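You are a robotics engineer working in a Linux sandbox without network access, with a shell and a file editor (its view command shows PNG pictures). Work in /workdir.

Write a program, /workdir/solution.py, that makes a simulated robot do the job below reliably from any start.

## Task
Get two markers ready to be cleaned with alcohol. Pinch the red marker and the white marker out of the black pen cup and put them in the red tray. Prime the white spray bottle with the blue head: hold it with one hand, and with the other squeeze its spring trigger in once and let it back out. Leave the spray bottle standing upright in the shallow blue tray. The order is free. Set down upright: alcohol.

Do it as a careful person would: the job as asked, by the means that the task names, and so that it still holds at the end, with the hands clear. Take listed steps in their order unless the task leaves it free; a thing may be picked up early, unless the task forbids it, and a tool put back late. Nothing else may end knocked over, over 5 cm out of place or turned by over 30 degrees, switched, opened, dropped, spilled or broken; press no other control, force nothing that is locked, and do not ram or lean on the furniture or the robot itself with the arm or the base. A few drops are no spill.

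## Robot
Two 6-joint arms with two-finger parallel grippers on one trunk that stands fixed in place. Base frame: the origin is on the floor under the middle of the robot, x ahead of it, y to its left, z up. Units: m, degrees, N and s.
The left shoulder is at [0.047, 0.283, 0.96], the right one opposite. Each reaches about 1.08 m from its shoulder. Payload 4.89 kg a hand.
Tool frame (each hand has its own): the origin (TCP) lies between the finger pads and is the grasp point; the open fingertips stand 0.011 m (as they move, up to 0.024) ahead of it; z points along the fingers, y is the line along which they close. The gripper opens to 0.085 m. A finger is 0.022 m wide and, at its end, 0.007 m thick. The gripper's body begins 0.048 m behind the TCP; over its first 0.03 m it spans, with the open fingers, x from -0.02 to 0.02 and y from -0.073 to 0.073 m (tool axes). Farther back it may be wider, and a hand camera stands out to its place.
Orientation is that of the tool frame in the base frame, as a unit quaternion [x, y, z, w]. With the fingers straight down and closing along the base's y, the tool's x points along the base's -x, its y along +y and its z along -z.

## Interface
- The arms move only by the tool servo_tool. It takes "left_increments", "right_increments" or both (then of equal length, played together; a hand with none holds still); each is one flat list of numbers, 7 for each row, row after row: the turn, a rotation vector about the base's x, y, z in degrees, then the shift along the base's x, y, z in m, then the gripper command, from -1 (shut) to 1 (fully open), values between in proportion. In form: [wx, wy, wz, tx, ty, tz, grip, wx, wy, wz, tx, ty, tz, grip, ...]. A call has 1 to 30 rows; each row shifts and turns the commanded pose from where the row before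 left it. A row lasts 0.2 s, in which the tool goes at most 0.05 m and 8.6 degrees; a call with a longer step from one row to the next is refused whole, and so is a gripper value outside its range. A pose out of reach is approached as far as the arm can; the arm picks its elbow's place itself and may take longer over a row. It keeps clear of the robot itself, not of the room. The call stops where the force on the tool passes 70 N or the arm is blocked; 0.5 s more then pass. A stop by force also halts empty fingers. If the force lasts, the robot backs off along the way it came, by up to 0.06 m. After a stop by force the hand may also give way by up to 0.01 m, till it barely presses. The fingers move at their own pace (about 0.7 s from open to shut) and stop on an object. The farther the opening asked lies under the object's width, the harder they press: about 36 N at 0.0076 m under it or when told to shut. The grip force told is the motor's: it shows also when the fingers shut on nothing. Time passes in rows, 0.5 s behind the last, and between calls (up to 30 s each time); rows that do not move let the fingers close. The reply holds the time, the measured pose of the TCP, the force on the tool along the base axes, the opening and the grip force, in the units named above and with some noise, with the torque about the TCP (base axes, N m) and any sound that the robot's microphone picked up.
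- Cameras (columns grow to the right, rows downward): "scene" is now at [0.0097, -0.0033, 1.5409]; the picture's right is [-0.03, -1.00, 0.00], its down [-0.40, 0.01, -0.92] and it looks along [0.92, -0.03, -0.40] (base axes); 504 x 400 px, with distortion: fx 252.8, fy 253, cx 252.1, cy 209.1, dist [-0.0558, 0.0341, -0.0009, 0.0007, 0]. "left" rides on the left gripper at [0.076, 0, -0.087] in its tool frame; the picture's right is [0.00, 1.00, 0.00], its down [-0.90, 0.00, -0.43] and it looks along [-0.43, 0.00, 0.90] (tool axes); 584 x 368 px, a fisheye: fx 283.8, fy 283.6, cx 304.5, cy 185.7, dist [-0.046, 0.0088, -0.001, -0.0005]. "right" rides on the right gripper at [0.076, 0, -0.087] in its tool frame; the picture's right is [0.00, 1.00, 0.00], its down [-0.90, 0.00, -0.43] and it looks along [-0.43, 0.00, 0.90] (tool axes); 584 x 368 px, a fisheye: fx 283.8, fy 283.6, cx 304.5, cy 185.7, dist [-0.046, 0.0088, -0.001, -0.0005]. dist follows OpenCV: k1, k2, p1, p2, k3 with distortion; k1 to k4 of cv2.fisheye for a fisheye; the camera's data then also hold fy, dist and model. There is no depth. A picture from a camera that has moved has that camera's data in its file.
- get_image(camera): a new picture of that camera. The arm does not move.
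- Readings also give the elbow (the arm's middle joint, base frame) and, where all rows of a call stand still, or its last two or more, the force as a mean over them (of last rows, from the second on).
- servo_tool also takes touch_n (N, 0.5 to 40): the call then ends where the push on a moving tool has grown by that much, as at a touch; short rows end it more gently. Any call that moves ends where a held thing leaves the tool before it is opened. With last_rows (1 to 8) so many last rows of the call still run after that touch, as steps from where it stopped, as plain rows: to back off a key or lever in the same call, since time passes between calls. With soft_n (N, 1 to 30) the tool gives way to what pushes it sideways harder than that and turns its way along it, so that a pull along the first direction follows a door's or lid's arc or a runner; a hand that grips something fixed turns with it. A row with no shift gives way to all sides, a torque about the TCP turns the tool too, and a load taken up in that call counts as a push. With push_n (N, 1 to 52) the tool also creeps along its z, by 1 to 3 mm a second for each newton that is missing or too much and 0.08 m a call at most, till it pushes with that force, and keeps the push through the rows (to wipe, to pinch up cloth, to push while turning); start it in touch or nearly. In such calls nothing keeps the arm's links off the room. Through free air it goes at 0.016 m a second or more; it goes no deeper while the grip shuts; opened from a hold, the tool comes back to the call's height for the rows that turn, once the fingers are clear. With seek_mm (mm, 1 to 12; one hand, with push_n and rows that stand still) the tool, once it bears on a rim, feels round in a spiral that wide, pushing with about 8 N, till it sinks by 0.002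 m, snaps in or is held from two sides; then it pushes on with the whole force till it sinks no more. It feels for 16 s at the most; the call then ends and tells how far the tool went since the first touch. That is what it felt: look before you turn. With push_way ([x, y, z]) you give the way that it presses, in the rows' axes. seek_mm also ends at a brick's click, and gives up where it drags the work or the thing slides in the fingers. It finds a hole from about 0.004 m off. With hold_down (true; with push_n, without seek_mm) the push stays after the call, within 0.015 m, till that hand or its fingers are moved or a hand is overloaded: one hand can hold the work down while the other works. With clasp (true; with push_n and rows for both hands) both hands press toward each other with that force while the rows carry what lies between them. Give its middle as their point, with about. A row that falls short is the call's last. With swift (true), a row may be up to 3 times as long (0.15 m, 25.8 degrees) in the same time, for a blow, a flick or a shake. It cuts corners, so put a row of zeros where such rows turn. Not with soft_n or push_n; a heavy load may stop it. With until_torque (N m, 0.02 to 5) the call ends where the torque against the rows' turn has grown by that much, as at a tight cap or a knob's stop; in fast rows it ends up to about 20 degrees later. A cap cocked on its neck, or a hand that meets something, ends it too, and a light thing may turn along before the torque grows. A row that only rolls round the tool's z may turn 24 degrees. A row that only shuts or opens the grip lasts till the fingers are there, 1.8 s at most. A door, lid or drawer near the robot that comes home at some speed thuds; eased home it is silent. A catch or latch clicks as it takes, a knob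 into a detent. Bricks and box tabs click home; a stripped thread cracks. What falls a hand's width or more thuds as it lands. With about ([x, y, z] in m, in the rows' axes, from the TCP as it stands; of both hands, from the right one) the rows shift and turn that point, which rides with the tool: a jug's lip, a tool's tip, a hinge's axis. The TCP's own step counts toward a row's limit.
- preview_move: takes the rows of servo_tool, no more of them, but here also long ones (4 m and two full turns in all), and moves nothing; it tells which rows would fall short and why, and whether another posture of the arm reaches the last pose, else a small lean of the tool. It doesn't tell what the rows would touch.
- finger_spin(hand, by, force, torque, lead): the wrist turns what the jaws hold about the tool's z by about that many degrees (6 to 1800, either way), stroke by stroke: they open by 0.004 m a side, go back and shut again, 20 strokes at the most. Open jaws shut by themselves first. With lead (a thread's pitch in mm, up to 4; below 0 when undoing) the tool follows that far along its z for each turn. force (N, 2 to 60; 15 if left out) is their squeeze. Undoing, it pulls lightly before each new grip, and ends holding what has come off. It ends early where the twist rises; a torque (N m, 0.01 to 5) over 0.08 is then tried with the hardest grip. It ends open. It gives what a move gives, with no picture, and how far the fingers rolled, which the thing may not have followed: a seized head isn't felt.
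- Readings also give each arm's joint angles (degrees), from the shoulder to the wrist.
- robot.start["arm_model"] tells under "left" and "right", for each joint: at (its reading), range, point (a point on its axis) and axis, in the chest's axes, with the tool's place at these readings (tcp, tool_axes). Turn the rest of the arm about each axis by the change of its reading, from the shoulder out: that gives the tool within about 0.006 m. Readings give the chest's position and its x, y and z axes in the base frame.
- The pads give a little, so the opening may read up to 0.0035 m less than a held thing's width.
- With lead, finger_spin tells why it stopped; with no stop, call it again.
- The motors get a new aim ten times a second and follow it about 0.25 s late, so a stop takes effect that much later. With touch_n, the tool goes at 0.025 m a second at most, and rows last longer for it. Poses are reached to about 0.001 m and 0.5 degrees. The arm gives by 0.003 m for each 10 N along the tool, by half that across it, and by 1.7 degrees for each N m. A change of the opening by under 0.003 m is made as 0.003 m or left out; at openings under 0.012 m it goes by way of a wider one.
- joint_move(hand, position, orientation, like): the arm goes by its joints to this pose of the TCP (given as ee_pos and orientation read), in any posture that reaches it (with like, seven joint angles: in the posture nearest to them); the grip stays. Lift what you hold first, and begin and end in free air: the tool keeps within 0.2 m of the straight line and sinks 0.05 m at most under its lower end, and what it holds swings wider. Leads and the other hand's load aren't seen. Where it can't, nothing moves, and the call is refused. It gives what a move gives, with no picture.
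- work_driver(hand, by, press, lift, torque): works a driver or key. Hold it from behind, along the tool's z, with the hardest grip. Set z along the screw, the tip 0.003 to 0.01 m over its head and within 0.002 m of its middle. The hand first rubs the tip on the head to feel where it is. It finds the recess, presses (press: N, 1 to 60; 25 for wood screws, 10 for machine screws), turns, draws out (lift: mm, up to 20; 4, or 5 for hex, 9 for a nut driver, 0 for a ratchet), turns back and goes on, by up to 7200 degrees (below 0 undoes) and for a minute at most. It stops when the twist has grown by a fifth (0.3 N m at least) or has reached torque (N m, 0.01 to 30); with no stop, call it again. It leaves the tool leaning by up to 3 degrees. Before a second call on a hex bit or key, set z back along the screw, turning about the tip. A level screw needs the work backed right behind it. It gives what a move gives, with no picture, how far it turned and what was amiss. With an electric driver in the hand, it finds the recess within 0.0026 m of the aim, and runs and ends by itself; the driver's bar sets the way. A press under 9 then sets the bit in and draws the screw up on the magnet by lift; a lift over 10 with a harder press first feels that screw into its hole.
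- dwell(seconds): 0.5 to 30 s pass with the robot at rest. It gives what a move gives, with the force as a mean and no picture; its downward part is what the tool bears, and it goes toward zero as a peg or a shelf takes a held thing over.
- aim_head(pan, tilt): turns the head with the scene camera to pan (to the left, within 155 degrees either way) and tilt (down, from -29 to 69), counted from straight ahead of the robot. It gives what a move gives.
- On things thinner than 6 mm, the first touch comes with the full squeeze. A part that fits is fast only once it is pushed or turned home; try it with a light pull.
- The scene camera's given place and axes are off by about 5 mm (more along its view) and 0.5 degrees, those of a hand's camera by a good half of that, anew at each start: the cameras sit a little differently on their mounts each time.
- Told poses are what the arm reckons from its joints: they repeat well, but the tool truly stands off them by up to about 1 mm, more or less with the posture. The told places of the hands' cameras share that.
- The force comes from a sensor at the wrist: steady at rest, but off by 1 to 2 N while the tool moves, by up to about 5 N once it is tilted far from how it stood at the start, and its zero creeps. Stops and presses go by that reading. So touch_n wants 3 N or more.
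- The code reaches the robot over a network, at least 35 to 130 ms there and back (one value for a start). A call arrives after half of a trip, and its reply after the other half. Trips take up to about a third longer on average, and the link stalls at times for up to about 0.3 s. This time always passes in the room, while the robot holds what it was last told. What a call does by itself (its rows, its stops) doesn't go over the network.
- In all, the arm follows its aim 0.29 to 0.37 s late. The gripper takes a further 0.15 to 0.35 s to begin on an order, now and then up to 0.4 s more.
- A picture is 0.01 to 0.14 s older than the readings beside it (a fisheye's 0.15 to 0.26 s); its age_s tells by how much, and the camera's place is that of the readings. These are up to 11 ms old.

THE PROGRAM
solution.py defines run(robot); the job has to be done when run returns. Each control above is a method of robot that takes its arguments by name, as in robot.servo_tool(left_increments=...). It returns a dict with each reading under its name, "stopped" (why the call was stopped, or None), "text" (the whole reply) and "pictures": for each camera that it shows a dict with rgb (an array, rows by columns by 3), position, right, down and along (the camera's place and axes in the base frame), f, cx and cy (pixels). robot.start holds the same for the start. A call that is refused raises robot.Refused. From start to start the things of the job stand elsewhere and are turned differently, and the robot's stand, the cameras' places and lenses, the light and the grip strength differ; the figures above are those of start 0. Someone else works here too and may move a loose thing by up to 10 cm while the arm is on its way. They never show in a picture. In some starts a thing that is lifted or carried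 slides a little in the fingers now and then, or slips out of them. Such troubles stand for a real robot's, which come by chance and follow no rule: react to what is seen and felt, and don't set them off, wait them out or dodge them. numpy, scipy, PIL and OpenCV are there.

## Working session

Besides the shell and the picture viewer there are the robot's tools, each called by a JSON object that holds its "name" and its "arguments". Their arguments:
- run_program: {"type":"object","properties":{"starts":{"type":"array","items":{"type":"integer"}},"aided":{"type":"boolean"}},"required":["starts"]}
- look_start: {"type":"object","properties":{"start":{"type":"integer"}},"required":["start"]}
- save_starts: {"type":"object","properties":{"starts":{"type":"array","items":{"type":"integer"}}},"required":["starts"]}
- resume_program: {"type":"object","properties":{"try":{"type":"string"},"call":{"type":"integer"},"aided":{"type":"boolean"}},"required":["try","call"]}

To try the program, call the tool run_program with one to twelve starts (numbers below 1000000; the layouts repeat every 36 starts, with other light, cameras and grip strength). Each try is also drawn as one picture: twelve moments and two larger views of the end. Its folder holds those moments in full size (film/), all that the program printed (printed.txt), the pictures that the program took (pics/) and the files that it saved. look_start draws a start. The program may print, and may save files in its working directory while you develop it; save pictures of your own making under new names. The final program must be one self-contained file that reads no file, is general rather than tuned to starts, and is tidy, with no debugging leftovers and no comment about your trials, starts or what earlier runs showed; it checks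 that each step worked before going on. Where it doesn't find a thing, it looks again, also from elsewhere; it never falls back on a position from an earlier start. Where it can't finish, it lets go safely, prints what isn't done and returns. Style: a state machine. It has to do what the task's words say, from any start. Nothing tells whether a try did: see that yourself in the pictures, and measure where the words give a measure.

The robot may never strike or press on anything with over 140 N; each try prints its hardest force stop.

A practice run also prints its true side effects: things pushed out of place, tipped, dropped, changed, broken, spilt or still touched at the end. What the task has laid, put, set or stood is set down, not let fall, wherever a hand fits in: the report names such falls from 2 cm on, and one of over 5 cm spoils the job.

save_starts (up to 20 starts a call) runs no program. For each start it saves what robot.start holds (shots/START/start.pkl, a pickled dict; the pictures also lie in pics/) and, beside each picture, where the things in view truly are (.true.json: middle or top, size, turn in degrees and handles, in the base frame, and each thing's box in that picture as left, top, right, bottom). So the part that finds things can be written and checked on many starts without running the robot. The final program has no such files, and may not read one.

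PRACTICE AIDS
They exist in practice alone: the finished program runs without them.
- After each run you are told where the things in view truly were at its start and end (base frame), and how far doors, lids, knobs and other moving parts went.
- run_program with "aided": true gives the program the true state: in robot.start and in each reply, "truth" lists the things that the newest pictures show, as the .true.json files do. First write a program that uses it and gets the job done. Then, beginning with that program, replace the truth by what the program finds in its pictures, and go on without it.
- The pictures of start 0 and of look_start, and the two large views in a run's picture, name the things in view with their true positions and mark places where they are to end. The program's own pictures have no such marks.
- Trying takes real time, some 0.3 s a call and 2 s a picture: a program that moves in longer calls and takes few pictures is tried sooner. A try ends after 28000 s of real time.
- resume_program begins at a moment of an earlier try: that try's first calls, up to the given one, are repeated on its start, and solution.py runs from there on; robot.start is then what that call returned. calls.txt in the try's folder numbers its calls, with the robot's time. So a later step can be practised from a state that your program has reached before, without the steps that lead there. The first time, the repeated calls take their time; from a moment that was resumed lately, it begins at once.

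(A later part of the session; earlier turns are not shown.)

```bash
cd /workdir && wc -l src/*.py && cat src/a_head.py
```

```text
  270 src/a_head.py
  146 src/b_arm.py
  155 src/c_world.py
  308 src/d_plan.py
  129 src/e_drive.py
  345 src/f_sight.py
  369 src/g_job.py
 1722 total
"""Lays the red and the white marker in the red tray, primes the spray bottle and stands it in the blue tray.

The head camera finds the things roughly; the hand cameras measure them by fitting their outlines. Every move is
planned on a model of the arms and of what stands on the desk. The job itself is the state machine in Job.
Units are m, degrees and N; a pose is a 4 x 4 matrix in the base frame.
"""
import copy
import itertools
from collections import namedtuple
from contextlib import suppress
from enum import Enum, auto
from functools import cached_property

import cv2
import numpy as np
from scipy import ndimage, optimize
from scipy.spatial.distance import cdist
from scipy.spatial.transform import Rotation, Slerp

DESK = 1.05
UP = np.array([0.0, 0.0, 1.0])


class Setback(Exception):
    """A step did not work out; the job takes stock and goes on."""


# ---------------------------------------------------------------- geometry

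def unit(vector):
    return vector / np.maximum(np.linalg.norm(vector, axis=-1, keepdims=True), 1e-12)


def dot(a, b):
    return np.sum(a * b, axis=-1)


def triple(x, y, z):
    return np.stack(np.broadcast_arrays(x, y, z), axis=-1).astype(float)


def way(heading, pitch=0.0):
    """The direction with this heading that points down by pitch."""
    heading, pitch = np.radians(heading), np.radians(pitch)
    return triple(np.cos(heading) * np.cos(pitch), np.sin(heading) * np.cos(pitch), -np.sin(pitch))


def heading_of(vector):
    return np.degrees(np.arctan2(vector[..., 1], vector[..., 0]))


def frame(origin, x, z):
    origin, x, z = np.broadcast_arrays(origin, x, z)
    pose = np.zeros(origin.shape[:-1] + (4, 4))
    pose[..., :3, :] = np.stack([x, np.cross(z, x), z, origin], axis=-1)
    pose[..., 3, 3] = 1.0
    return pose


def standing(origin, yaw=0.0):
    return frame(origin, way(yaw), UP)


def aimed(origin, heading, pitch, camera_up):
    """A tool pose whose fingers close along a level line."""
    return frame(origin, way(heading, pitch - 90.0) * (1 if camera_up else -1), way(heading, pitch))


def twist(steps):
    """Poses for rows of a shift and a rotation vector."""
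    axes = Rotation.from_rotvec(steps[..., 3:], degrees=True).as_matrix()
    return frame(steps[..., :3], axes[..., 0], axes[..., 2])


def shifted(pose, shift):
    return frame(pose[..., :3, 3] + shift, pose[..., :3, 0], pose[..., :3, 2])


def backed(pose, distance):
    return shifted(pose, -distance * pose[..., :3, 2])


def placed(pose, points):
    return points @ np.swapaxes(pose[..., :3, :3], -1, -2) + pose[..., None, :3, 3]


def turn_between(a, b):
    return Rotation.from_matrix(b[..., :3, :3] @ np.swapaxes(a[..., :3, :3], -1, -2)).as_rotvec(degrees=True)


def apart(a, b):
    """The distance and the angle between two poses."""
    return np.linalg.norm(b[..., :3, 3] - a[..., :3, 3], axis=-1), np.linalg.norm(turn_between(a, b), axis=-1)


def line(a, b, spacing=0.012):
    """Poses on the straight way from a to b."""
    distance, angle = apart(a, b)
    share = np.linspace(0, 1, int(max(distance / spacing, angle / 4)) + 2)[:, None]
    axes = Rotation.from_rotvec(share * turn_between(a, b), degrees=True).as_matrix() @ a[:3, :3]
    return frame(a[:3, 3] + share * (b[:3, 3] - a[:3, 3]), axes[:, :, 0], axes[:, :, 2])


def combinations(*values):
    return [grid.ravel() for grid in np.meshgrid(*values, indexing="ij")]


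def balls(xs, ys, zs, radius):
    return np.column_stack(combinations(xs, ys, zs, [radius]))


def rim_distance(points, half, corner):
    """Signed distance, seen from above, from a rounded rectangle about the origin."""
    over = np.abs(points[..., :2]) - np.asarray(half) + corner
    return np.linalg.norm(np.maximum(over, 0), axis=-1) + np.minimum(over.max(axis=-1), 0) - corner


def ring(half, corner, z, x=0.0):
    """Points round a level rounded rectangle."""
    out = way(np.arange(9, 360, 18.0))
    return corner * out + np.sign(out) * [half[0] - corner, half[1] - corner, 0] + [x, 0, z]


# ---------------------------------------------------------------- the things

Prism = namedtuple("Prism", "half corner low high x wall", defaults=(0.0, None))
Part = namedtuple("Part", "colour corners probes")


class Shape:
    """Prisms to keep clear of, convex parts that show in one colour, and balls that stand for it in the hand."""

    def __init__(self, prisms, parts=(), load=None):
        self.prisms, self.parts, self.load = prisms, parts, load
        self.corners = np.vstack([ring(p.half, p.corner, z, p.x) for p in prisms for z in (p.low, p.high)])

    def offset(self, a, b):
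        """How far the shape stands out of one of these poses when it takes the other."""
        return cdist(placed(a, self.corners), placed(b, self.corners)).min(axis=1).max()


def rod(radius, low, high, wall=None):
    return Prism((radius, radius), radius, low, high, wall=wall)


def turned(*profile):
    """The corners of a round part, from pairs of radius and height."""
    return np.vstack([ring((radius, radius), radius, z) for radius, z in profile])


def boxed(half, corner, *profile):
    """The corners of a part with a rounded rectangle for a plan, from pairs of inset and height."""
    return np.vstack([ring(np.subtract(half, inset), max(corner - inset, 0.002), z) for inset, z in profile])


def slab(outline, half_width):
    return np.array([(x, y, z) for x, z in outline for y in (-half_width, half_width)])


def marker_shape(colour):
    return Shape([rod(MARKER_RADIUS, -MARKER_HALF, MARKER_HALF)],
                 [Part(colour, turned((0.0064, -MARKER_HALF), (0.0064, MARKER_HALF)), 72)],
                 balls([0], [0], np.linspace(-0.069, 0.069, 24), MARKER_RADIUS))


def tray_shape(colour, half, height):
    return Shape([Prism(half, TRAY_CORNER, 0, height, wall=TRAY_WALL)],
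                 [Part(colour, boxed(half, TRAY_CORNER, (0.003, 0), (0, height)), 64)])


MARKER_RADIUS, MARKER_HALF = 0.007, 0.075
CUP_RADIUS, CUP_HEIGHT = 0.045, 0.095
BODY_HALF, BODY_CORNER, NECK_RADIUS = (0.033, 0.025), 0.007, 0.015
FIGURE_RADIUS, FIGURE_HEIGHT = 0.017, 0.052
RED_HALF, BLUE_HALF = (0.100, 0.065), (0.120, 0.070)
TRAY_CORNER, TRAY_WALL, TRAY_FLOOR = 0.018, 0.004, 0.004

# A marker's origin is its middle and its z runs along it. The other things have theirs in the middle of the foot.
CUP = Shape([rod(CUP_RADIUS, 0, CUP_HEIGHT, wall=0.004)],
            [Part("black", turned((CUP_RADIUS, 0), (CUP_RADIUS, CUP_HEIGHT)), 48)])
FIGURE = Shape([rod(FIGURE_RADIUS, 0, FIGURE_HEIGHT)],
               [Part("grey", turned((0.017, 0), (0.017, 0.005), (0.009, 0.015)), 24),
                Part("grey", turned((0.0135, 0.035), (0.0135, 0.048)), 16)])
TRUNK = Shape([Prism((0.14, 0.14), 0.08, 0, 1.65)])
# The bottle's x runs toward the nozzle.
BOTTLE = Shape([Prism(BODY_HALF, BODY_CORNER, 0, 0.103), rod(NECK_RADIUS, 0.1, 0.18),
                Prism((0.050, 0.012), 0.002, 0.179, 0.212, 0.009), Prism((0.011, 0.012), 0.002, 0.168, 0.18, -0.029),
                Prism((0.006, 0.007), 0.002, 0.142, 0.186, 0.041)],
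               [Part("blue", slab([(-0.033, 0.200), (-0.024, 0.209), (0.042, 0.212), (0.045, 0.209), (0.045, 0.190),
                                   (0.012, 0.181), (-0.017, 0.179), (-0.038, 0.179)], 0.012), 48),
                Part("blue", slab([(-0.040, 0.170), (-0.037, 0.168), (-0.017, 0.179), (-0.033, 0.200)], 0.012), 12),
                Part("white", boxed(BODY_HALF, BODY_CORNER, (0.003, 0), (0, 0.005), (0, 0.09), (0.006, 0.102)), 32),
                Part("white", turned((NECK_RADIUS, 0.124), (NECK_RADIUS, 0.167)), 12)],
               np.vstack([balls([-0.022, 0, 0.022], [-0.014, 0.014], [0.012, 0.04, 0.065, 0.09], 0.013),
                          balls([0], [0], [0.125, 0.155], 0.018), balls([0.041], [0], [0.15, 0.17], 0.008),
                          balls([-0.025, 0, 0.025, 0.045], [0], [0.195], 0.019)]))


class Thing:
    """A thing on the desk. Its pose is None while it is not found, and its doubt tells how far off that may be."""

    def __init__(self, name, shape, pose=None, doubt=0.0):
        self.name, self.shape, self.pose, self.doubt = name, shape, pose, doubt
        self.misses = []

    @property
    def measured(self):
        return self.pose is not None and not self.doubt

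    @property
    def place(self):
        return self.pose[:3, 3]

    @property
    def middle(self):
        return np.mean(self.bounds(), axis=0)

    @property
    def upright(self):
        return self.pose[2, 2] > 0.99

    @property
    def lowest(self):
        return self.bounds()[0][2] + self.doubt

    def local(self, points):
        return (points - self.place) @ self.pose[:3, :3]

    def bounds(self):
        corners = placed(self.pose, self.shape.corners)
        return corners.min(axis=0) - self.doubt, corners.max(axis=0) + self.doubt

    def surrounds(self, points):
        """Which points lie, seen from above, within the rim of this tray or cup."""
        return self.pose is not None and rim_distance(self.local(points), *self.shape.prisms[0][:2]) < 0

    def distance(self, points):
        points = self.local(points)
        nearest = np.inf
        for prism in self.shape.prisms:
            side = rim_distance(points - [prism.x, 0, 0], prism.half, prism.corner)
            if prism.wall:
                side = np.abs(side + prism.wall / 2) - prism.wall / 2
            end = np.maximum(prism.low - points[..., 2], points[..., 2] - prism.high)
            outside = np.hypot(np.maximum(side, 0), np.maximum(end, 0))
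            nearest = np.minimum(nearest, outside + np.minimum(np.maximum(side, end), 0))
        return nearest - self.doubt


class Desk:
    """A map of the desk: its edge, the bare wood, and the rest of its top, where low clutter may lie."""
    CELL, CLUTTER = 0.01, 0.025
    CORNER = np.array([-0.5, -1.6])
    POINTS = triple(*np.meshgrid(CORNER[0] + CELL * np.arange(210), CORNER[1] + CELL * np.arange(320),
                                 indexing="ij"), DESK)

    def __init__(self, top, bare):
        self.beyond = self.CELL * (ndimage.distance_transform_edt(~top) - ndimage.distance_transform_edt(top))
        self.room = self.CELL * ndimage.distance_transform_edt(bare)
        self.clutter = self.CLUTTER * ndimage.binary_dilation(~bare & (self.beyond < -0.02), iterations=4)

    def read(self, layer, points):
        cell = np.rint((points[..., :2] - self.CORNER) / self.CELL).astype(int)
        return layer[np.clip(cell[..., 0], 0, layer.shape[0] - 1), np.clip(cell[..., 1], 0, layer.shape[1] - 1)]

    def distance(self, points, wary=False):
        beyond, above = self.read(self.beyond, points), points[..., 2] - DESK - wary * self.read(self.clutter, points)
        return np.where(beyond > 0, np.hypot(beyond, np.maximum(above, 0)), above)
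```

```bash
cd /workdir && cat src/g_job.py
```

```text
# ---------------------------------------------------------------- the job

class State(Enum):
    SURVEY = auto()
    SEARCH = auto()
    MEASURE = auto()
    CHOOSE = auto()
    PINCH_MARKER = auto()
    LAY_MARKER = auto()
    TAKE_BOTTLE = auto()
    PRIME_BOTTLE = auto()
    STAND_BOTTLE = auto()
    PUT_ASIDE = auto()
    RECOVER = auto()
    FINISH = auto()
    DONE = auto()


MOST_SETBACKS, MOST_STEPS = 14, 220
SQUEEZE, SQUEEZED = 0.040, (0.044, 0.055)


class Job:
    """The state machine. Each state has a method of its name, which returns the next state."""

    def __init__(self, robot):
        self.world = World()
        self.driver = Driver(robot, self.world)
        self.eyes = Eyes(robot, self.world)
        self.front = robot.start["head pan, tilt"][0]
        self.grips, self.grip = all_grips(self.world), None
        self.set_down, self.primed = set(), False
        self.mapped = False

    def run(self):
        state, setbacks, steps = State.SEARCH, 0, 0
        while state is not State.DONE:
            steps += 1
            if setbacks > MOST_SETBACKS or steps > MOST_STEPS:
                state = State.FINISH
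            try:
                state = getattr(self, state.name.lower())()
            except Setback as setback:
                print(f"{state.name}: {setback}")
                state, setbacks = State.RECOVER, setbacks + 1
                self.world.unrest = min(0.3 * setbacks, 2.0)

    def choose(self):
        world = self.world
        things = world.fixtures + world.markers
        if any(thing.pose is None for thing in things):
            return State.SEARCH
        if not all(thing.measured for thing in things):
            return State.MEASURE
        if not all(self.delivered(marker, world.red_tray) for marker in world.markers):
            return State.PINCH_MARKER
        if not (self.primed and self.delivered(world.bottle, world.blue_tray)):
            return State.TAKE_BOTTLE
        return State.FINISH

    def delivered(self, thing, tray):
        """Whether the thing was set down by hand and is seen to rest in the tray, the bottle upright."""
        return (thing in self.set_down and thing.measured and np.all(tray.surrounds(placed(thing.pose, thing.shape.load[:, :3])))
                and (thing.upright or thing is not self.world.bottle))

    # Looking

    @property
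    def holder(self):
        return next((arm for arm in self.world.arms if arm.held), None)

    def park_others(self, arm=None):
        for other in self.world.arms:
            if other is not arm and not other.held:
                self.driver.park(other)

    def glance(self, turn=0.0):
        self.driver.aim_head(self.front + turn)
        return self.eyes.shoot("scene")

    def inspect(self, target, distance, elevation, subjects=(), count=3):
        """Pictures of a place, taken by a hand camera from different sides."""
        arms, pictures = self.world.arms, []
        for _ in range(count):
            sights = [unit(target - picture.position) for picture in pictures]
            arm, joints = plan_view(self.world, arms, target, distance, elevation, subjects, sights)
            arms = [arm]
            self.park_others(arm)
            self.driver.set_width(arm, OPEN)
            self.driver.travel(arm, joints)
            pictures.append(self.eyes.shoot(arm.name))
        return pictures

    def confirm(self, thing, pictures):
        if self.eyes.has_moved(thing, pictures, 0.012):
            self.world.mistrust(thing)
            raise Setback(f"the {thing.name} is not where it was")

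    def survey(self):
        """Checks from the head that nothing has been moved, and places anew what has."""
        self.park_others()
        pictures = [self.glance()]
        for thing in self.world.things([self.holder and self.holder.held]):
            if thing in self.world.fixtures:
                if thing.doubt < ROUGH and self.eyes.has_moved(thing, pictures, 0.04):
                    self.world.mistrust(thing)
                if thing.doubt == ROUGH:
                    self.eyes.locate(thing, pictures)
        return State.PUT_ASIDE if self.holder else State.CHOOSE

    def search(self):
        """Looks for what is missing: from the head, then with a hand camera from high over the desk."""
        world = self.world
        self.park_others()
        for turns in ((25, 0, -25), (-65, -45), (45, 65)):
            if missing := [thing for thing in world.fixtures if thing.pose is None]:
                pictures = [self.glance(turn) for turn in turns]
                if not self.mapped:
                    self.eyes.map_desk(pictures)
                    self.mapped = True
                for thing in missing:
                    self.eyes.locate(thing, pictures)
        for marker in world.markers:
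            if marker.pose is None and not marker.misses and world.cup.pose is not None:
                marker.pose, marker.doubt = shifted(world.cup.pose, MARKER_HALF * UP), ROUGH
        for turn, reach in itertools.product((0, 28, -28), (0.7, 0.95)):
            if missing := [thing for thing in world.fixtures + world.markers if thing.pose is None]:
                pictures = self.inspect(reach * way(self.front + turn) + DESK * UP, 0.45, 65, count=1)
                for thing in missing:
                    self.eyes.locate(thing, pictures)
        for thing in world.fixtures + world.markers:
            if thing.pose is None:
                thing.misses = []
                raise Setback(f"the {thing.name} is nowhere to be seen")
        return State.CHOOSE

    def measure(self):
        """Measures the first thing whose pose is in doubt, and the markers beside it."""
        world = self.world
        thing = next(thing for thing in world.fixtures + world.markers if not thing.measured)
        place, tall = world.floor(thing.middle), thing.middle[2] > DESK + 0.04
        markers = [marker for marker in world.markers if np.linalg.norm(world.floor(marker.place) - place) < 0.06]
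        pictures = self.inspect(place + 0.11 * tall * UP, 0.27, 35 if tall else 60, [thing, *markers])
        for subject in [thing, *markers]:
            if not subject.measured:
                self.eyes.measure(subject, pictures)
        if thing.measured and np.linalg.norm(world.floor(thing.middle) - place) > 0.06:
            thing.doubt = SLIGHT
        elif not thing.measured:
            thing.pose = None
            thing.misses.append(place)
            raise Setback(f"the {thing.name} is not where it should be")
        return State.CHOOSE

    # Carrying

    def first_route(self, poses):
        """The number of the first of these tool poses to which the held thing can be carried, and the legs that lead there."""
        arm = self.holder
        upright = arm.held is self.world.bottle and arm.held.pose[2, 2] > 0.9
        for number, pose in enumerate(poses):
            for level in (True,) if upright else (True, False):
                if legs := self.world.route(arm, arm.inverse(pose, arm.flipped), level):
                    return number, legs
        raise Setback(f"there is no way to carry the {arm.held.name}")

    def carry_in_view(self, legs=None):
        """Carries the held thing along the legs, and returns pictures of it from its own hand and from the other."""
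        arm, viewer, pictures = self.holder, self.world.other(self.holder), []
        stay = [np.array([legs[-1][-1] if legs else arm.joints] * 2)]
        target = placed(arm.forward(stay[0][0]), arm.load[:, :3]).mean(axis=0)
        elevation = 25 if arm.held is self.world.bottle else 45
        self.driver.set_width(viewer, OPEN)
        for path in (legs or stay, stay):
            sights = [unit(target - picture.position) for picture in pictures]
            try:
                _, joints = plan_view(self.world, [viewer], target, 0.3, elevation, [arm.held], sights, path)
            except Setback:
                joints = REST[viewer.flipped]
            self.driver.travel(viewer, joints)
            self.driver.follow(arm, path)
            pictures.append(self.eyes.shoot(viewer.name))
        return pictures + [self.eyes.shoot(arm.name)]

    def has_slid(self, pictures):
        arm = self.holder
        slide = self.eyes.measure_hold(arm, pictures)
        if arm.held is self.world.bottle:
            self.grip = self.grip.slid()
        return slide > 0.006

    def let_down(self, pose, tray=None):
        """Lowers the held thing till it is borne, at about this pose of the tool, lets go and draws the hand clear."""
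        driver, arm = self.driver, self.holder
        thing = arm.held
        early = driver.feel(arm, shifted(pose, 0.012 * UP), TOUCH)
        if early and tray:
            self.world.mistrust(tray)
            raise Setback(f"the {thing.name} touched something above the floor of the {tray.name}")
        if not early and not driver.feel(arm, shifted(pose, -0.015 * UP), TOUCH, step=0.002):
            raise Setback(f"the {thing.name} did not touch down")
        driver.straight(arm, shifted(arm.pose, 0.0007 * UP))
        self.set_down.add(thing)
        if thing is self.world.bottle:
            driver.release(arm, self.grip.opening)
            driver.straight(arm, backed(arm.pose, GRIP_RUN), 0.3)
        else:
            driver.release(arm, PINCH_RELEASE)
            driver.straight(arm, shifted(arm.pose, LAY_HOVER * UP))

    def put_aside(self):
        """Puts the held thing on bare desk, where it can be taken anew."""
        world, arm = self.world, self.holder
        self.has_slid(self.carry_in_view())
        self.park_others()
        if arm.held is world.bottle:
            feet = plan_regrip(world, self.grip, self.remaining_costs())
            poses, hover = [foot @ self.grip.pose for foot in itertools.islice(feet, 8)], GRIP_LIFT
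        else:
            poses, hover = [lay.pose for lay in itertools.islice(plan_lay_aside(world, arm), 4)], LAY_HOVER
        number, legs = self.first_route(shifted(pose, hover * UP) for pose in poses)
        self.driver.follow(arm, legs)
        self.let_down(poses[number])
        return State.SURVEY

    # The markers

    def pinch_marker(self):
        world, driver = self.world, self.driver
        waiting = [marker for marker in world.markers if not self.delivered(marker, world.red_tray)]
        plans = [(plan, marker) for marker in waiting if (plan := plan_pinch(world, marker))]
        if not plans:
            for marker in waiting:
                self.set_down.add(marker)
                marker.doubt = SLIGHT
            raise Setback("there is no way to pinch a marker")
        (_, arm, flipped, pose, lift), marker = min(plans, key=lambda pair: pair[0].cost)
        self.park_others(arm)
        driver.set_width(arm, PINCH_OPEN)
        driver.travel(arm, arm.inverse(backed(pose, PINCH_RUN), flipped))
        self.confirm(marker, [self.eyes.shoot(arm.name)])
        hold = np.linalg.inv(pose) @ marker.pose
        self.take(arm, marker, pose, 2 * MARKER_RADIUS, hold)
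        for other in waiting:
            other.doubt = SLIGHT * (other is not marker)
        driver.straight(arm, shifted(arm.pose, lift))
        return State.LAY_MARKER

    def take(self, arm, thing, pose, width, hold):
        self.set_down.discard(thing)
        if self.driver.feel(arm, pose):
            self.world.mistrust(thing)
            raise Setback(f"the hand bumped into something at the {thing.name}")
        self.driver.grasp(arm, thing, width, hold)

    def lay_marker(self):
        world, arm = self.world, self.holder
        lay = plan_lay(world, arm, arm.flipped, arm.held, arm.hold, world.red_tray.pose)
        if not lay:
            raise Setback("there is no way to lay the marker in the tray")
        pictures = self.carry_in_view(self.first_route([shifted(lay.pose, LAY_HOVER * UP)])[1])
        if self.has_slid(pictures):
            return State.LAY_MARKER
        self.confirm(world.red_tray, pictures)
        self.let_down(lay.pose, world.red_tray)
        return State.SURVEY

    # The bottle

    def remaining_costs(self):
        """For each grip, what the rest of the job costs once the bottle is held with it, without a new grip."""
        spots = tray_spots(self.world) if self.world.blue_tray.measured else None
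        return {grip: grip.cost + (plan_stand(self.world, grip, spots)[0] if spots else 0)
                if self.primed or grip.frees_trigger else np.inf for grip in self.grips}

    def take_bottle(self):
        world, driver, bottle = self.world, self.driver, self.world.bottle
        rest = self.remaining_costs()
        regrip = min(*rest.values(), 100) + REGRIP_COST
        costs = [2 * grip_cost(world, grip, bottle.pose[None])[0]
                 + min(rest[grip], regrip + grip.cost + 1.5 * (not grip.frees_trigger and not self.primed))
                 for grip in self.grips] + world.whim(len(self.grips))
        if not np.isfinite(costs.min()):
            world.mistrust(bottle)
            raise Setback("there is no way to grip the bottle")
        grip = self.grip = self.grips[costs.argmin()]
        arm, pose = grip.arm, bottle.pose @ grip.pose
        self.park_others(arm)
        driver.set_width(arm, grip.opening)
        driver.travel(arm, arm.inverse(backed(pose, GRIP_RUN), grip.flipped))
        self.confirm(bottle, [self.eyes.shoot(arm.name)])
        self.take(arm, bottle, pose, grip.width, np.linalg.inv(grip.pose))
        driver.straight(arm, shifted(arm.pose, GRIP_LIFT * UP))
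        if self.primed:
            return State.STAND_BOTTLE
        return State.PRIME_BOTTLE if grip.frees_trigger else State.PUT_ASIDE

    def prime_bottle(self):
        world, driver, bottle = self.world, self.driver, self.world.bottle
        holder, presser = self.holder, world.other(self.holder)
        driver.travel(presser, REST[True])
        driver.set_width(presser, OPEN)
        plans = list(itertools.islice(plan_priming(world, self.grip), 6))
        number, legs = self.first_route(foot @ self.grip.pose for foot, _ in plans)
        reach = plans[number][1]
        driver.follow(holder, legs)
        driver.travel(presser, presser.inverse(bottle.pose @ backed(reach, TRIGGER_RUN), True))
        self.has_slid([self.eyes.shoot(presser.name)])
        if not self.grip.frees_trigger:
            return State.PUT_ASIDE
        driver.straight(presser, bottle.pose @ backed(reach, TRIGGER_RUN))
        if driver.feel(presser, bottle.pose @ reach, TOUCH):
            raise Setback("the hand bumped into the bottle")
        try:
            driver.set_width(presser, SQUEEZE)
        finally:
            width = presser.width
            self.primed = SQUEEZED[0] < width < SQUEEZED[1]
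            driver.set_width(presser, OPEN)
        driver.straight(presser, backed(presser.pose, TRIGGER_RUN), 0.3)
        if not self.primed:
            raise Setback(f"the trigger did not go in: the fingers shut at {width:.3f} m")
        driver.park(presser)
        return State.STAND_BOTTLE

    def stand_bottle(self):
        world = self.world
        cost, foot = plan_stand(world, self.grip, tray_spots(world))
        if foot is None or cost + self.grip.cost > min(self.remaining_costs().values()) + REGRIP_COST + 1:
            return State.PUT_ASIDE
        pictures = self.carry_in_view(self.first_route([shifted(foot, TRAY_HOVER * UP) @ self.grip.pose])[1])
        if self.has_slid(pictures):
            return State.STAND_BOTTLE
        self.confirm(world.blue_tray, pictures)
        self.let_down(foot @ self.grip.pose, world.blue_tray)
        return State.SURVEY

    # What goes wrong, and the end

    def recover(self):
        for arm in sorted(self.world.arms, key=lambda arm: bool(arm.held)):
            self.driver.back_out(arm)
        return State.SURVEY

    def finish(self):
        """Lets go of what is still held, parks the arms, and tells what is done."""
        world = self.world
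        for _ in range(2):
            if self.holder:
                with suppress(Setback):
                    self.put_aside()
        for arm in world.arms:
            with suppress(Setback):
                if arm.held:
                    self.driver.feel(arm, shifted(arm.pose, (DESK - 0.02 - arm.held.lowest) * UP), TOUCH)
                    self.driver.release(arm, min(arm.width + 0.02, OPEN))
                    self.driver.back_out(arm)
                self.driver.park(arm)
        undone = [f"the {marker.name} is not in the red tray" for marker in world.markers
                  if not self.delivered(marker, world.red_tray)]
        undone += ["the spray bottle is not primed"] * (not self.primed)
        undone += ["the spray bottle does not stand in the blue tray"] * (not self.delivered(world.bottle, world.blue_tray))
        print("Not done: " + "; ".join(undone) + "." if undone else
              "Both markers lie in the red tray, and the primed spray bottle stands in the blue tray.")
        return State.DONE


def run(robot):
    Job(robot).run()
```

```bash
cd /workdir && cat src/b_arm.py src/c_world.py
```

```text
# ---------------------------------------------------------------- the arms

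OPEN = 0.085
MOUNT = np.array([0.06, 0.42, 0.96])
UPPER_ARM, FOREARM, SIDE_STEP, WRIST, HAND = 0.425, 0.392, 0.134, 0.100, 0.242
JOINT_RANGE = np.array([[-120, 120], [-60, 100], [10, 155], [-62, 268], [-155, 155], [-171, 171]], float)
WRIST_LOCK = 12.0
CAMERA_AT, CAMERA_TILT = np.array([0.076, 0.0, -0.087]), 25.5
HEAD_HEIGHT = 1.53
PAD_BALLS, INNER_BALLS = 30, 18

# An arm has two postures. With the wrist flipped, the hand lies level close over the desk, its camera on top.
REST = {False: np.array([-15.0, -10, 45, 35, 90, 0]), True: np.array([-15.0, -10, 60, -40, -90, 0])}
GATE = {False: np.array([-35.0, -10, 60, 0, 25, 0]), True: np.array([-35.0, -10, 60, 0, -25, 0])}


def fingertip(width):
    """How far the fingertips stand ahead of the TCP at this opening."""
    return np.sqrt(0.0571 ** 2 - (width / 2 - 0.005) ** 2) - 0.032


def hand_balls(width):
    """Balls that fill the hand, in the tool frame: fingers, palm, camera and barrel."""
    tip, sides = fingertip(width), np.array([-1, 1])
    knuckle = np.array([0.050 + 0.13 * width, -0.068 - 0.2 * width])
    links = np.linspace([width / 2 + 0.013, tip - 0.045], knuckle, 4)
    return np.vstack([balls([-0.007, 0, 0.007], sides * (width / 2 + 0.004), tip - np.linspace(0.004, 0.034, 5), 0.004),
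                      *[balls([-0.009, 0.009], sides * y, [z], 0.011) for y, z in links],
                      balls([0], [-0.03, 0, 0.03], [-0.068, -0.092], 0.020),
                      [[0.082, 0, -0.102, 0.023], [0.052, 0, -0.117, 0.014]],
                      balls([0], [0], np.linspace(-0.262, -0.128, 6), 0.044)])


def strain(joints):
    """A cost that grows toward a stretched elbow, a locked wrist and the ends of the joints' ranges."""
    room = np.minimum(joints - JOINT_RANGE[:, 0], JOINT_RANGE[:, 1] - joints)
    room = np.concatenate([room, np.abs(joints[..., 4:5]) - WRIST_LOCK], axis=-1)
    return np.nan_to_num(np.sum(np.maximum(1 - room / 20, 0) ** 2, axis=-1), nan=np.inf)


class Cloud:
    """An obstacle made of balls."""

    def __init__(self, centres, radii):
        self.centres, self.radii = centres, radii

    def bounds(self):
        return (self.centres - self.radii[:, None]).min(axis=0), (self.centres + self.radii[:, None]).max(axis=0)

    def distance(self, points):
        return (cdist(points, self.centres) - self.radii).min(axis=1)


class Arm:
    """The model and the last readings of one arm. The right arm is the mirror image of the left."""

    def __init__(self, name):
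        self.name = name
        self.mirror = np.array([1.0, 1.0 if name == "left" else -1.0, 1.0])
        self.mount = MOUNT * self.mirror
        self.joints = self.pose = self.width = self.squeeze = self.force = None
        self.asked_width = OPEN
        self.held = self.hold = self.held_width = None

    def update(self, reply):
        reading = {key[len(self.name) + 1:]: value for key, value in reply.items() if key.startswith(self.name)}
        axes = Rotation.from_quat(reading["orientation"]).as_matrix()
        self.pose = frame(np.array(reading["ee_pos"]), axes[:, 0], axes[:, 2])
        self.joints = np.delete(reading["joint angles"], 2)
        self.width, self.squeeze = reading["grip_width"], reading["grip_force"]
        self.force = np.array(reading.get("mean force", reading["wrist_force"]))
        if self.held:
            self.held.pose = self.pose @ self.hold

    @property
    def flipped(self):
        return bool(self.joints[4] < 0)

    @property
    def load(self):
        return load_balls(self.held.shape, self.hold) if self.held else None

    def chain(self, joints):
        """The tool pose, and the links as (from, to, radius, number of balls), for rows of joint angles."""
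        swing, lean, bend, tip, side, roll = np.moveaxis(np.asarray(joints, float), -1, 0)
        across = way(90 - swing)
        upper, fore, link, down = (way(-swing, angle) for angle in
                                   (lean - 90, lean + bend - 90, lean + bend - tip, lean + bend - tip + 90))
        side, roll = np.radians(side)[..., None], np.radians(roll)[..., None]
        z = np.sin(side) * down - np.cos(side) * across
        x = np.sin(roll) * np.cross(z, link) - np.cos(roll) * link
        elbow = MOUNT + UPPER_ARM * upper
        end = elbow + FOREARM * fore
        wrist = end - SIDE_STEP * across
        links = [(MOUNT + 0.12 * upper - 0.138 * across, elbow - 0.138 * across, 0.056, 7),
                 (elbow - 0.155 * across, elbow - 0.01 * across, 0.062, 4),
                 (elbow - 0.007 * across, end - 0.007 * across, 0.046, 10),
                 (end + 0.012 * across, wrist, 0.047, 5),
                 (wrist - 0.02 * link, wrist + WRIST * link, 0.047, 4)]
        tool = frame((wrist + WRIST * link + HAND * z) * self.mirror, x * self.mirror, z * self.mirror)
        return tool, [(a * self.mirror, b * self.mirror, radius, count) for a, b, radius, count in links]

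    def forward(self, joints):
        return self.chain(joints)[0]

    def inverse(self, pose, flipped):
        """The joint angles for tool poses in this posture; NaN where there are none."""
        x, z, origin = (pose[..., :3, column] * self.mirror for column in (0, 2, 3))
        centre = origin - HAND * z - MOUNT
        sign = -1 if flipped else 1
        with np.errstate(invalid="ignore"):
            heading = heading_of(centre) + np.degrees(np.arcsin(SIDE_STEP / np.hypot(centre[..., 0], centre[..., 1])))
            ahead, across = way(heading), way(heading + 90)
            side = sign * np.arccos(np.clip(-dot(z, across), -1, 1))
            slope = np.degrees(np.arctan2(sign * dot(z, ahead), sign * z[..., 2])) - 180
            link = way(heading, slope)
            wrist = centre - WRIST * link
            out, up = dot(wrist, ahead), wrist[..., 2]
            bend = np.arccos((out ** 2 + up ** 2 - UPPER_ARM ** 2 - FOREARM ** 2) / (2 * UPPER_ARM * FOREARM))
            lean = np.arctan2(out, up) - np.arctan2(FOREARM * np.sin(bend), UPPER_ARM + FOREARM * np.cos(bend))
            tip = (np.degrees(lean + bend) - slope + 77) % 360 - 77
            roll = np.arctan2(dot(x, np.cross(z, link)), -dot(x, link))
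            joints = np.stack([-heading, np.degrees(lean), np.degrees(bend), tip, np.degrees(side), np.degrees(roll)], -1)
            good = np.all((joints > JOINT_RANGE[:, 0]) & (joints < JOINT_RANGE[:, 1]), axis=-1)
            good &= np.abs(joints[..., 4]) > WRIST_LOCK
        return np.where(good[..., None], joints, np.nan)

    def body(self, joints, width, load=None):
        """Centres and radii of the balls that fill the links, the hand and its load, and how many are the links'."""
        tool, links = self.chain(joints)
        hand = hand_balls(width) if load is None else np.vstack([hand_balls(width), load])
        centres = [np.linspace(a, b, count, axis=-2) for a, b, _, count in links]
        radii = np.concatenate([np.full(count, radius) for _, _, radius, count in links])
        return np.concatenate(centres + [placed(tool, hand[:, :3])], axis=-2), np.append(radii, hand[:, 3]), len(radii)

    def cloud(self, joints=None, width=None, load=None):
        """The room that the arm takes up, as it stands or at rows of joint angles."""
        joints = np.atleast_2d(self.joints if joints is None else joints)
        centres, radii, _ = self.body(joints, self.width if width is None else width, load)
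        return Cloud(centres.reshape(-1, 3), np.tile(radii, len(joints)))


def load_balls(shape, hold):
    return np.column_stack([placed(hold, shape.load[:, :3]), shape.load[:, 3]])


# ---------------------------------------------------------------- clearance and routes

FAR = 0.06
ROUGH, SLIGHT = 0.035, 0.005
SAG = 0.035  # A load may slide down in the fingers, so it is carried that much higher over other things.
FIGURES = Shape([Prism(BLUE_HALF, TRAY_CORNER, 0, FIGURE_HEIGHT)])
JOINT_WEIGHTS = np.array([2, 2, 2, 1, 1, 0.5])
SWERVES = [(up, back, side) for up in (0, 0.03, 0.07, 0.12, 0.19) for back in (0, 0.08, 0.18) for side in (0, -0.12, 0.12)]


class World:
    """What is known of the arms, the desk and the things on it."""

    def __init__(self):
        self.arms = [Arm("left"), Arm("right")]
        self.desk = Desk(Desk.POINTS[..., 0] > 0.45, np.zeros(Desk.POINTS.shape[:2], bool))
        self.trunk = Thing("trunk", TRUNK, standing(np.array([-0.03, 0, 0])))
        self.bottle = Thing("spray bottle", BOTTLE)
        self.cup = Thing("pen cup", CUP)
        self.red_tray = Thing("red tray", tray_shape("red", RED_HALF, 0.035))
        self.blue_tray = Thing("blue tray", tray_shape("teal", BLUE_HALF, 0.025))
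        self.markers = [Thing("white marker", marker_shape("white")), Thing("red marker", marker_shape("scarlet"))]
        self.fixtures = [self.bottle, self.red_tray, self.cup, self.blue_tray]
        self.figures = []
        self.random, self.unrest = np.random.default_rng(0), 0.0

    def other(self, arm):
        return self.arms[arm is self.arms[0]]

    def floor(self, points):
        """The points, moved down to the floor of a tray or the cup, or else to the desk."""
        raised = False
        for vessel in (self.red_tray, self.blue_tray, self.cup):
            raised = raised | vessel.surrounds(points)
        return triple(points[..., 0], points[..., 1], DESK + TRAY_FLOOR * raised)

    def things(self, without=()):
        """The things whose places are known. Till the blue tray is measured, its figures count as one block."""
        tray = self.blue_tray
        things = [*self.fixtures, *self.markers]
        if tray.measured:
            things += self.figures
        elif tray not in without:
            things.append(Thing("figures", FIGURES, tray.pose, tray.doubt))
        return [thing for thing in things if thing.pose is not None and thing not in without]

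    def measured(self, without):
        return [thing for thing in self.things([without]) if thing.measured]

    def mistrust(self, thing):
        """Takes a thing, and what lies in it, to be only roughly where it was."""
        held = [arm.held for arm in self.arms]
        for other in self.things(held):
            if other is thing or thing.shape.prisms[0].wall and thing.surrounds(other.place):
                other.doubt = ROUGH

    def whim(self, count):
        """Chance costs. They grow with the setbacks, so that a plan which has failed is not made again."""
        return self.unrest * self.random.random(count)

    def clearance(self, arm, joints, width=None, load=None, without=(), partner=None, sag=0.0):
        """The least gap, up to FAR, round the arm for each row of joint angles; -inf for a row out of reach.

        Unless partner tells where the other arm is, it counts as parked if its hand is empty.
        """
        joints = np.atleast_2d(joints)
        gaps = np.full(len(joints), -np.inf)
        valid = ~np.isnan(joints[:, 0])
        if not valid.any():
            return gaps
        centres, radii, links = arm.body(joints[valid], arm.width if width is None else width, load)
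        gap = np.minimum(FAR, self.desk.distance(centres, wary=radii > 0.015) - radii - 0.01 * (radii > 0.045))
        hand, inner = slice(links + PAD_BALLS, None), slice(INNER_BALLS)
        own = np.linalg.norm(centres[:, hand, None] - centres[:, None, inner], axis=-1)
        gap[:, 0] = np.minimum(gap[:, 0], np.min(own - radii[hand, None] - radii[inner], axis=(1, 2)) + 0.01)
        if load is not None and sag:
            centres = np.concatenate([centres, centres[:, -len(load):] - sag * UP], axis=1)
            radii, gap = np.append(radii, load[:, 3]), np.hstack([gap, gap[:, -len(load):]])
        other = self.other(arm)
        partner = partner or other.cloud(None if other.held else REST[other.flipped])
        for obstacle in self.things([*without, arm.held]) + [self.trunk, partner]:
            low, high = obstacle.bounds()
            reach = (radii + FAR)[:, None]
            near = np.all((centres > low - reach) & (centres < high + reach), axis=-1)
            if near.any():
                gap[near] = np.minimum(gap[near], obstacle.distance(centres[near]) - radii[near.nonzero()[1]])
        gaps[valid] = gap.min(axis=1)
        return gaps

    def sweep(self, arm, flipped, start, goal, **how):
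        """The gaps along a straight move of the tool; -inf if the arm cannot follow it."""
        joints = arm.inverse(line(start, goal), flipped)
        if not np.all(np.abs(np.diff(joints, axis=0)) < 25):
            return np.array([-np.inf])
        return self.clearance(arm, joints, **how)

    def route(self, arm, goal, level=False):
        """Legs (rows of joint angles) that lead the arm to the goal in its present posture, or None.

        The legs run straight in the joints; level legs run straight in the room, so that a load stays upright.
        A load is carried low and away from the desk's edge, as far as that can be done.
        """
        if np.isnan(goal[0]):
            return None
        start, flipped, margin = arm.joints, arm.flipped, 0.02 if arm.held else 0.03
        how = dict(load=arm.load, partner=self.other(arm).cloud(), sag=SAG)
        ends = [arm.forward(start), arm.forward(goal)]
        end_gaps = self.clearance(arm, [start, goal], **how)
        if end_gaps[1] < -0.002:
            return None
        stops = [[start], [goal]]
        for pose, found in zip(ends, stops):
            out = unit((pose[:3, 3] - arm.mount) * [1, 1, 0])
            shifts = np.array([up * UP - back * out + side * np.cross(UP, out) for up, back, side in SWERVES[1:]])
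            joints = arm.inverse(shifted(pose, shifts), flipped)
            found.extend(joints[self.clearance(arm, joints, **how) > margin])
        chains = [[start, a, b, goal] for a, b in itertools.product(*stops)]
        if not level:
            chains += [[start, a, REST[flipped], b, goal] for a, b in itertools.product(stops[0][:12], stops[1][:12])]
        legs = {}

        def leg(a, b):
            key = (a.tobytes(), b.tobytes())
            if key not in legs:
                if level:
                    joints = np.vstack([a, arm.inverse(line(arm.forward(a), arm.forward(b), 0.02), flipped)[1:]])
                else:
                    joints = np.linspace(a, b, int(np.abs((b - a) * JOINT_WEIGHTS).max() / 3) + 2)
                legs[key] = None
                if np.all(np.abs(np.diff(joints, axis=0)) < 25):
                    poses = arm.forward(joints)
                    needed = margin
                    for pose, gap in zip(ends, end_gaps):
                        distance, angle = apart(pose[None], poses)
                        needed = np.minimum(needed, gap - 0.003 + 0.05 * np.maximum(distance + angle / 500 - 0.03, 0))
                    if all(np.all(self.clearance(arm, joints[part], **how) >= needed[part])
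                           for part in (slice(2, None, 5), slice(None))):
                        legs[key] = joints
            return legs[key]

        def cost(chain):
            steps = np.linalg.norm(np.diff(chain, axis=0) * JOINT_WEIGHTS, axis=1)
            places = arm.forward(chain)[:, :3, 3]
            risk = places[:, 2] + np.maximum(self.desk.read(self.desk.beyond, places) + 0.15, 0)
            return steps.sum() + 5 * np.count_nonzero(steps) + 2000 * bool(arm.held) * risk[1:-1].mean()

        for chain in sorted(chains, key=cost):
            pairs = [(a, b) for a, b in zip(chain, chain[1:]) if a is not b]
            if len(legs) > 500:
                break
            if all(leg(a, b) is not None for a, b in pairs[:1] + pairs[:0:-1]):
                return [leg(a, b) for a, b in pairs]
        return None
```

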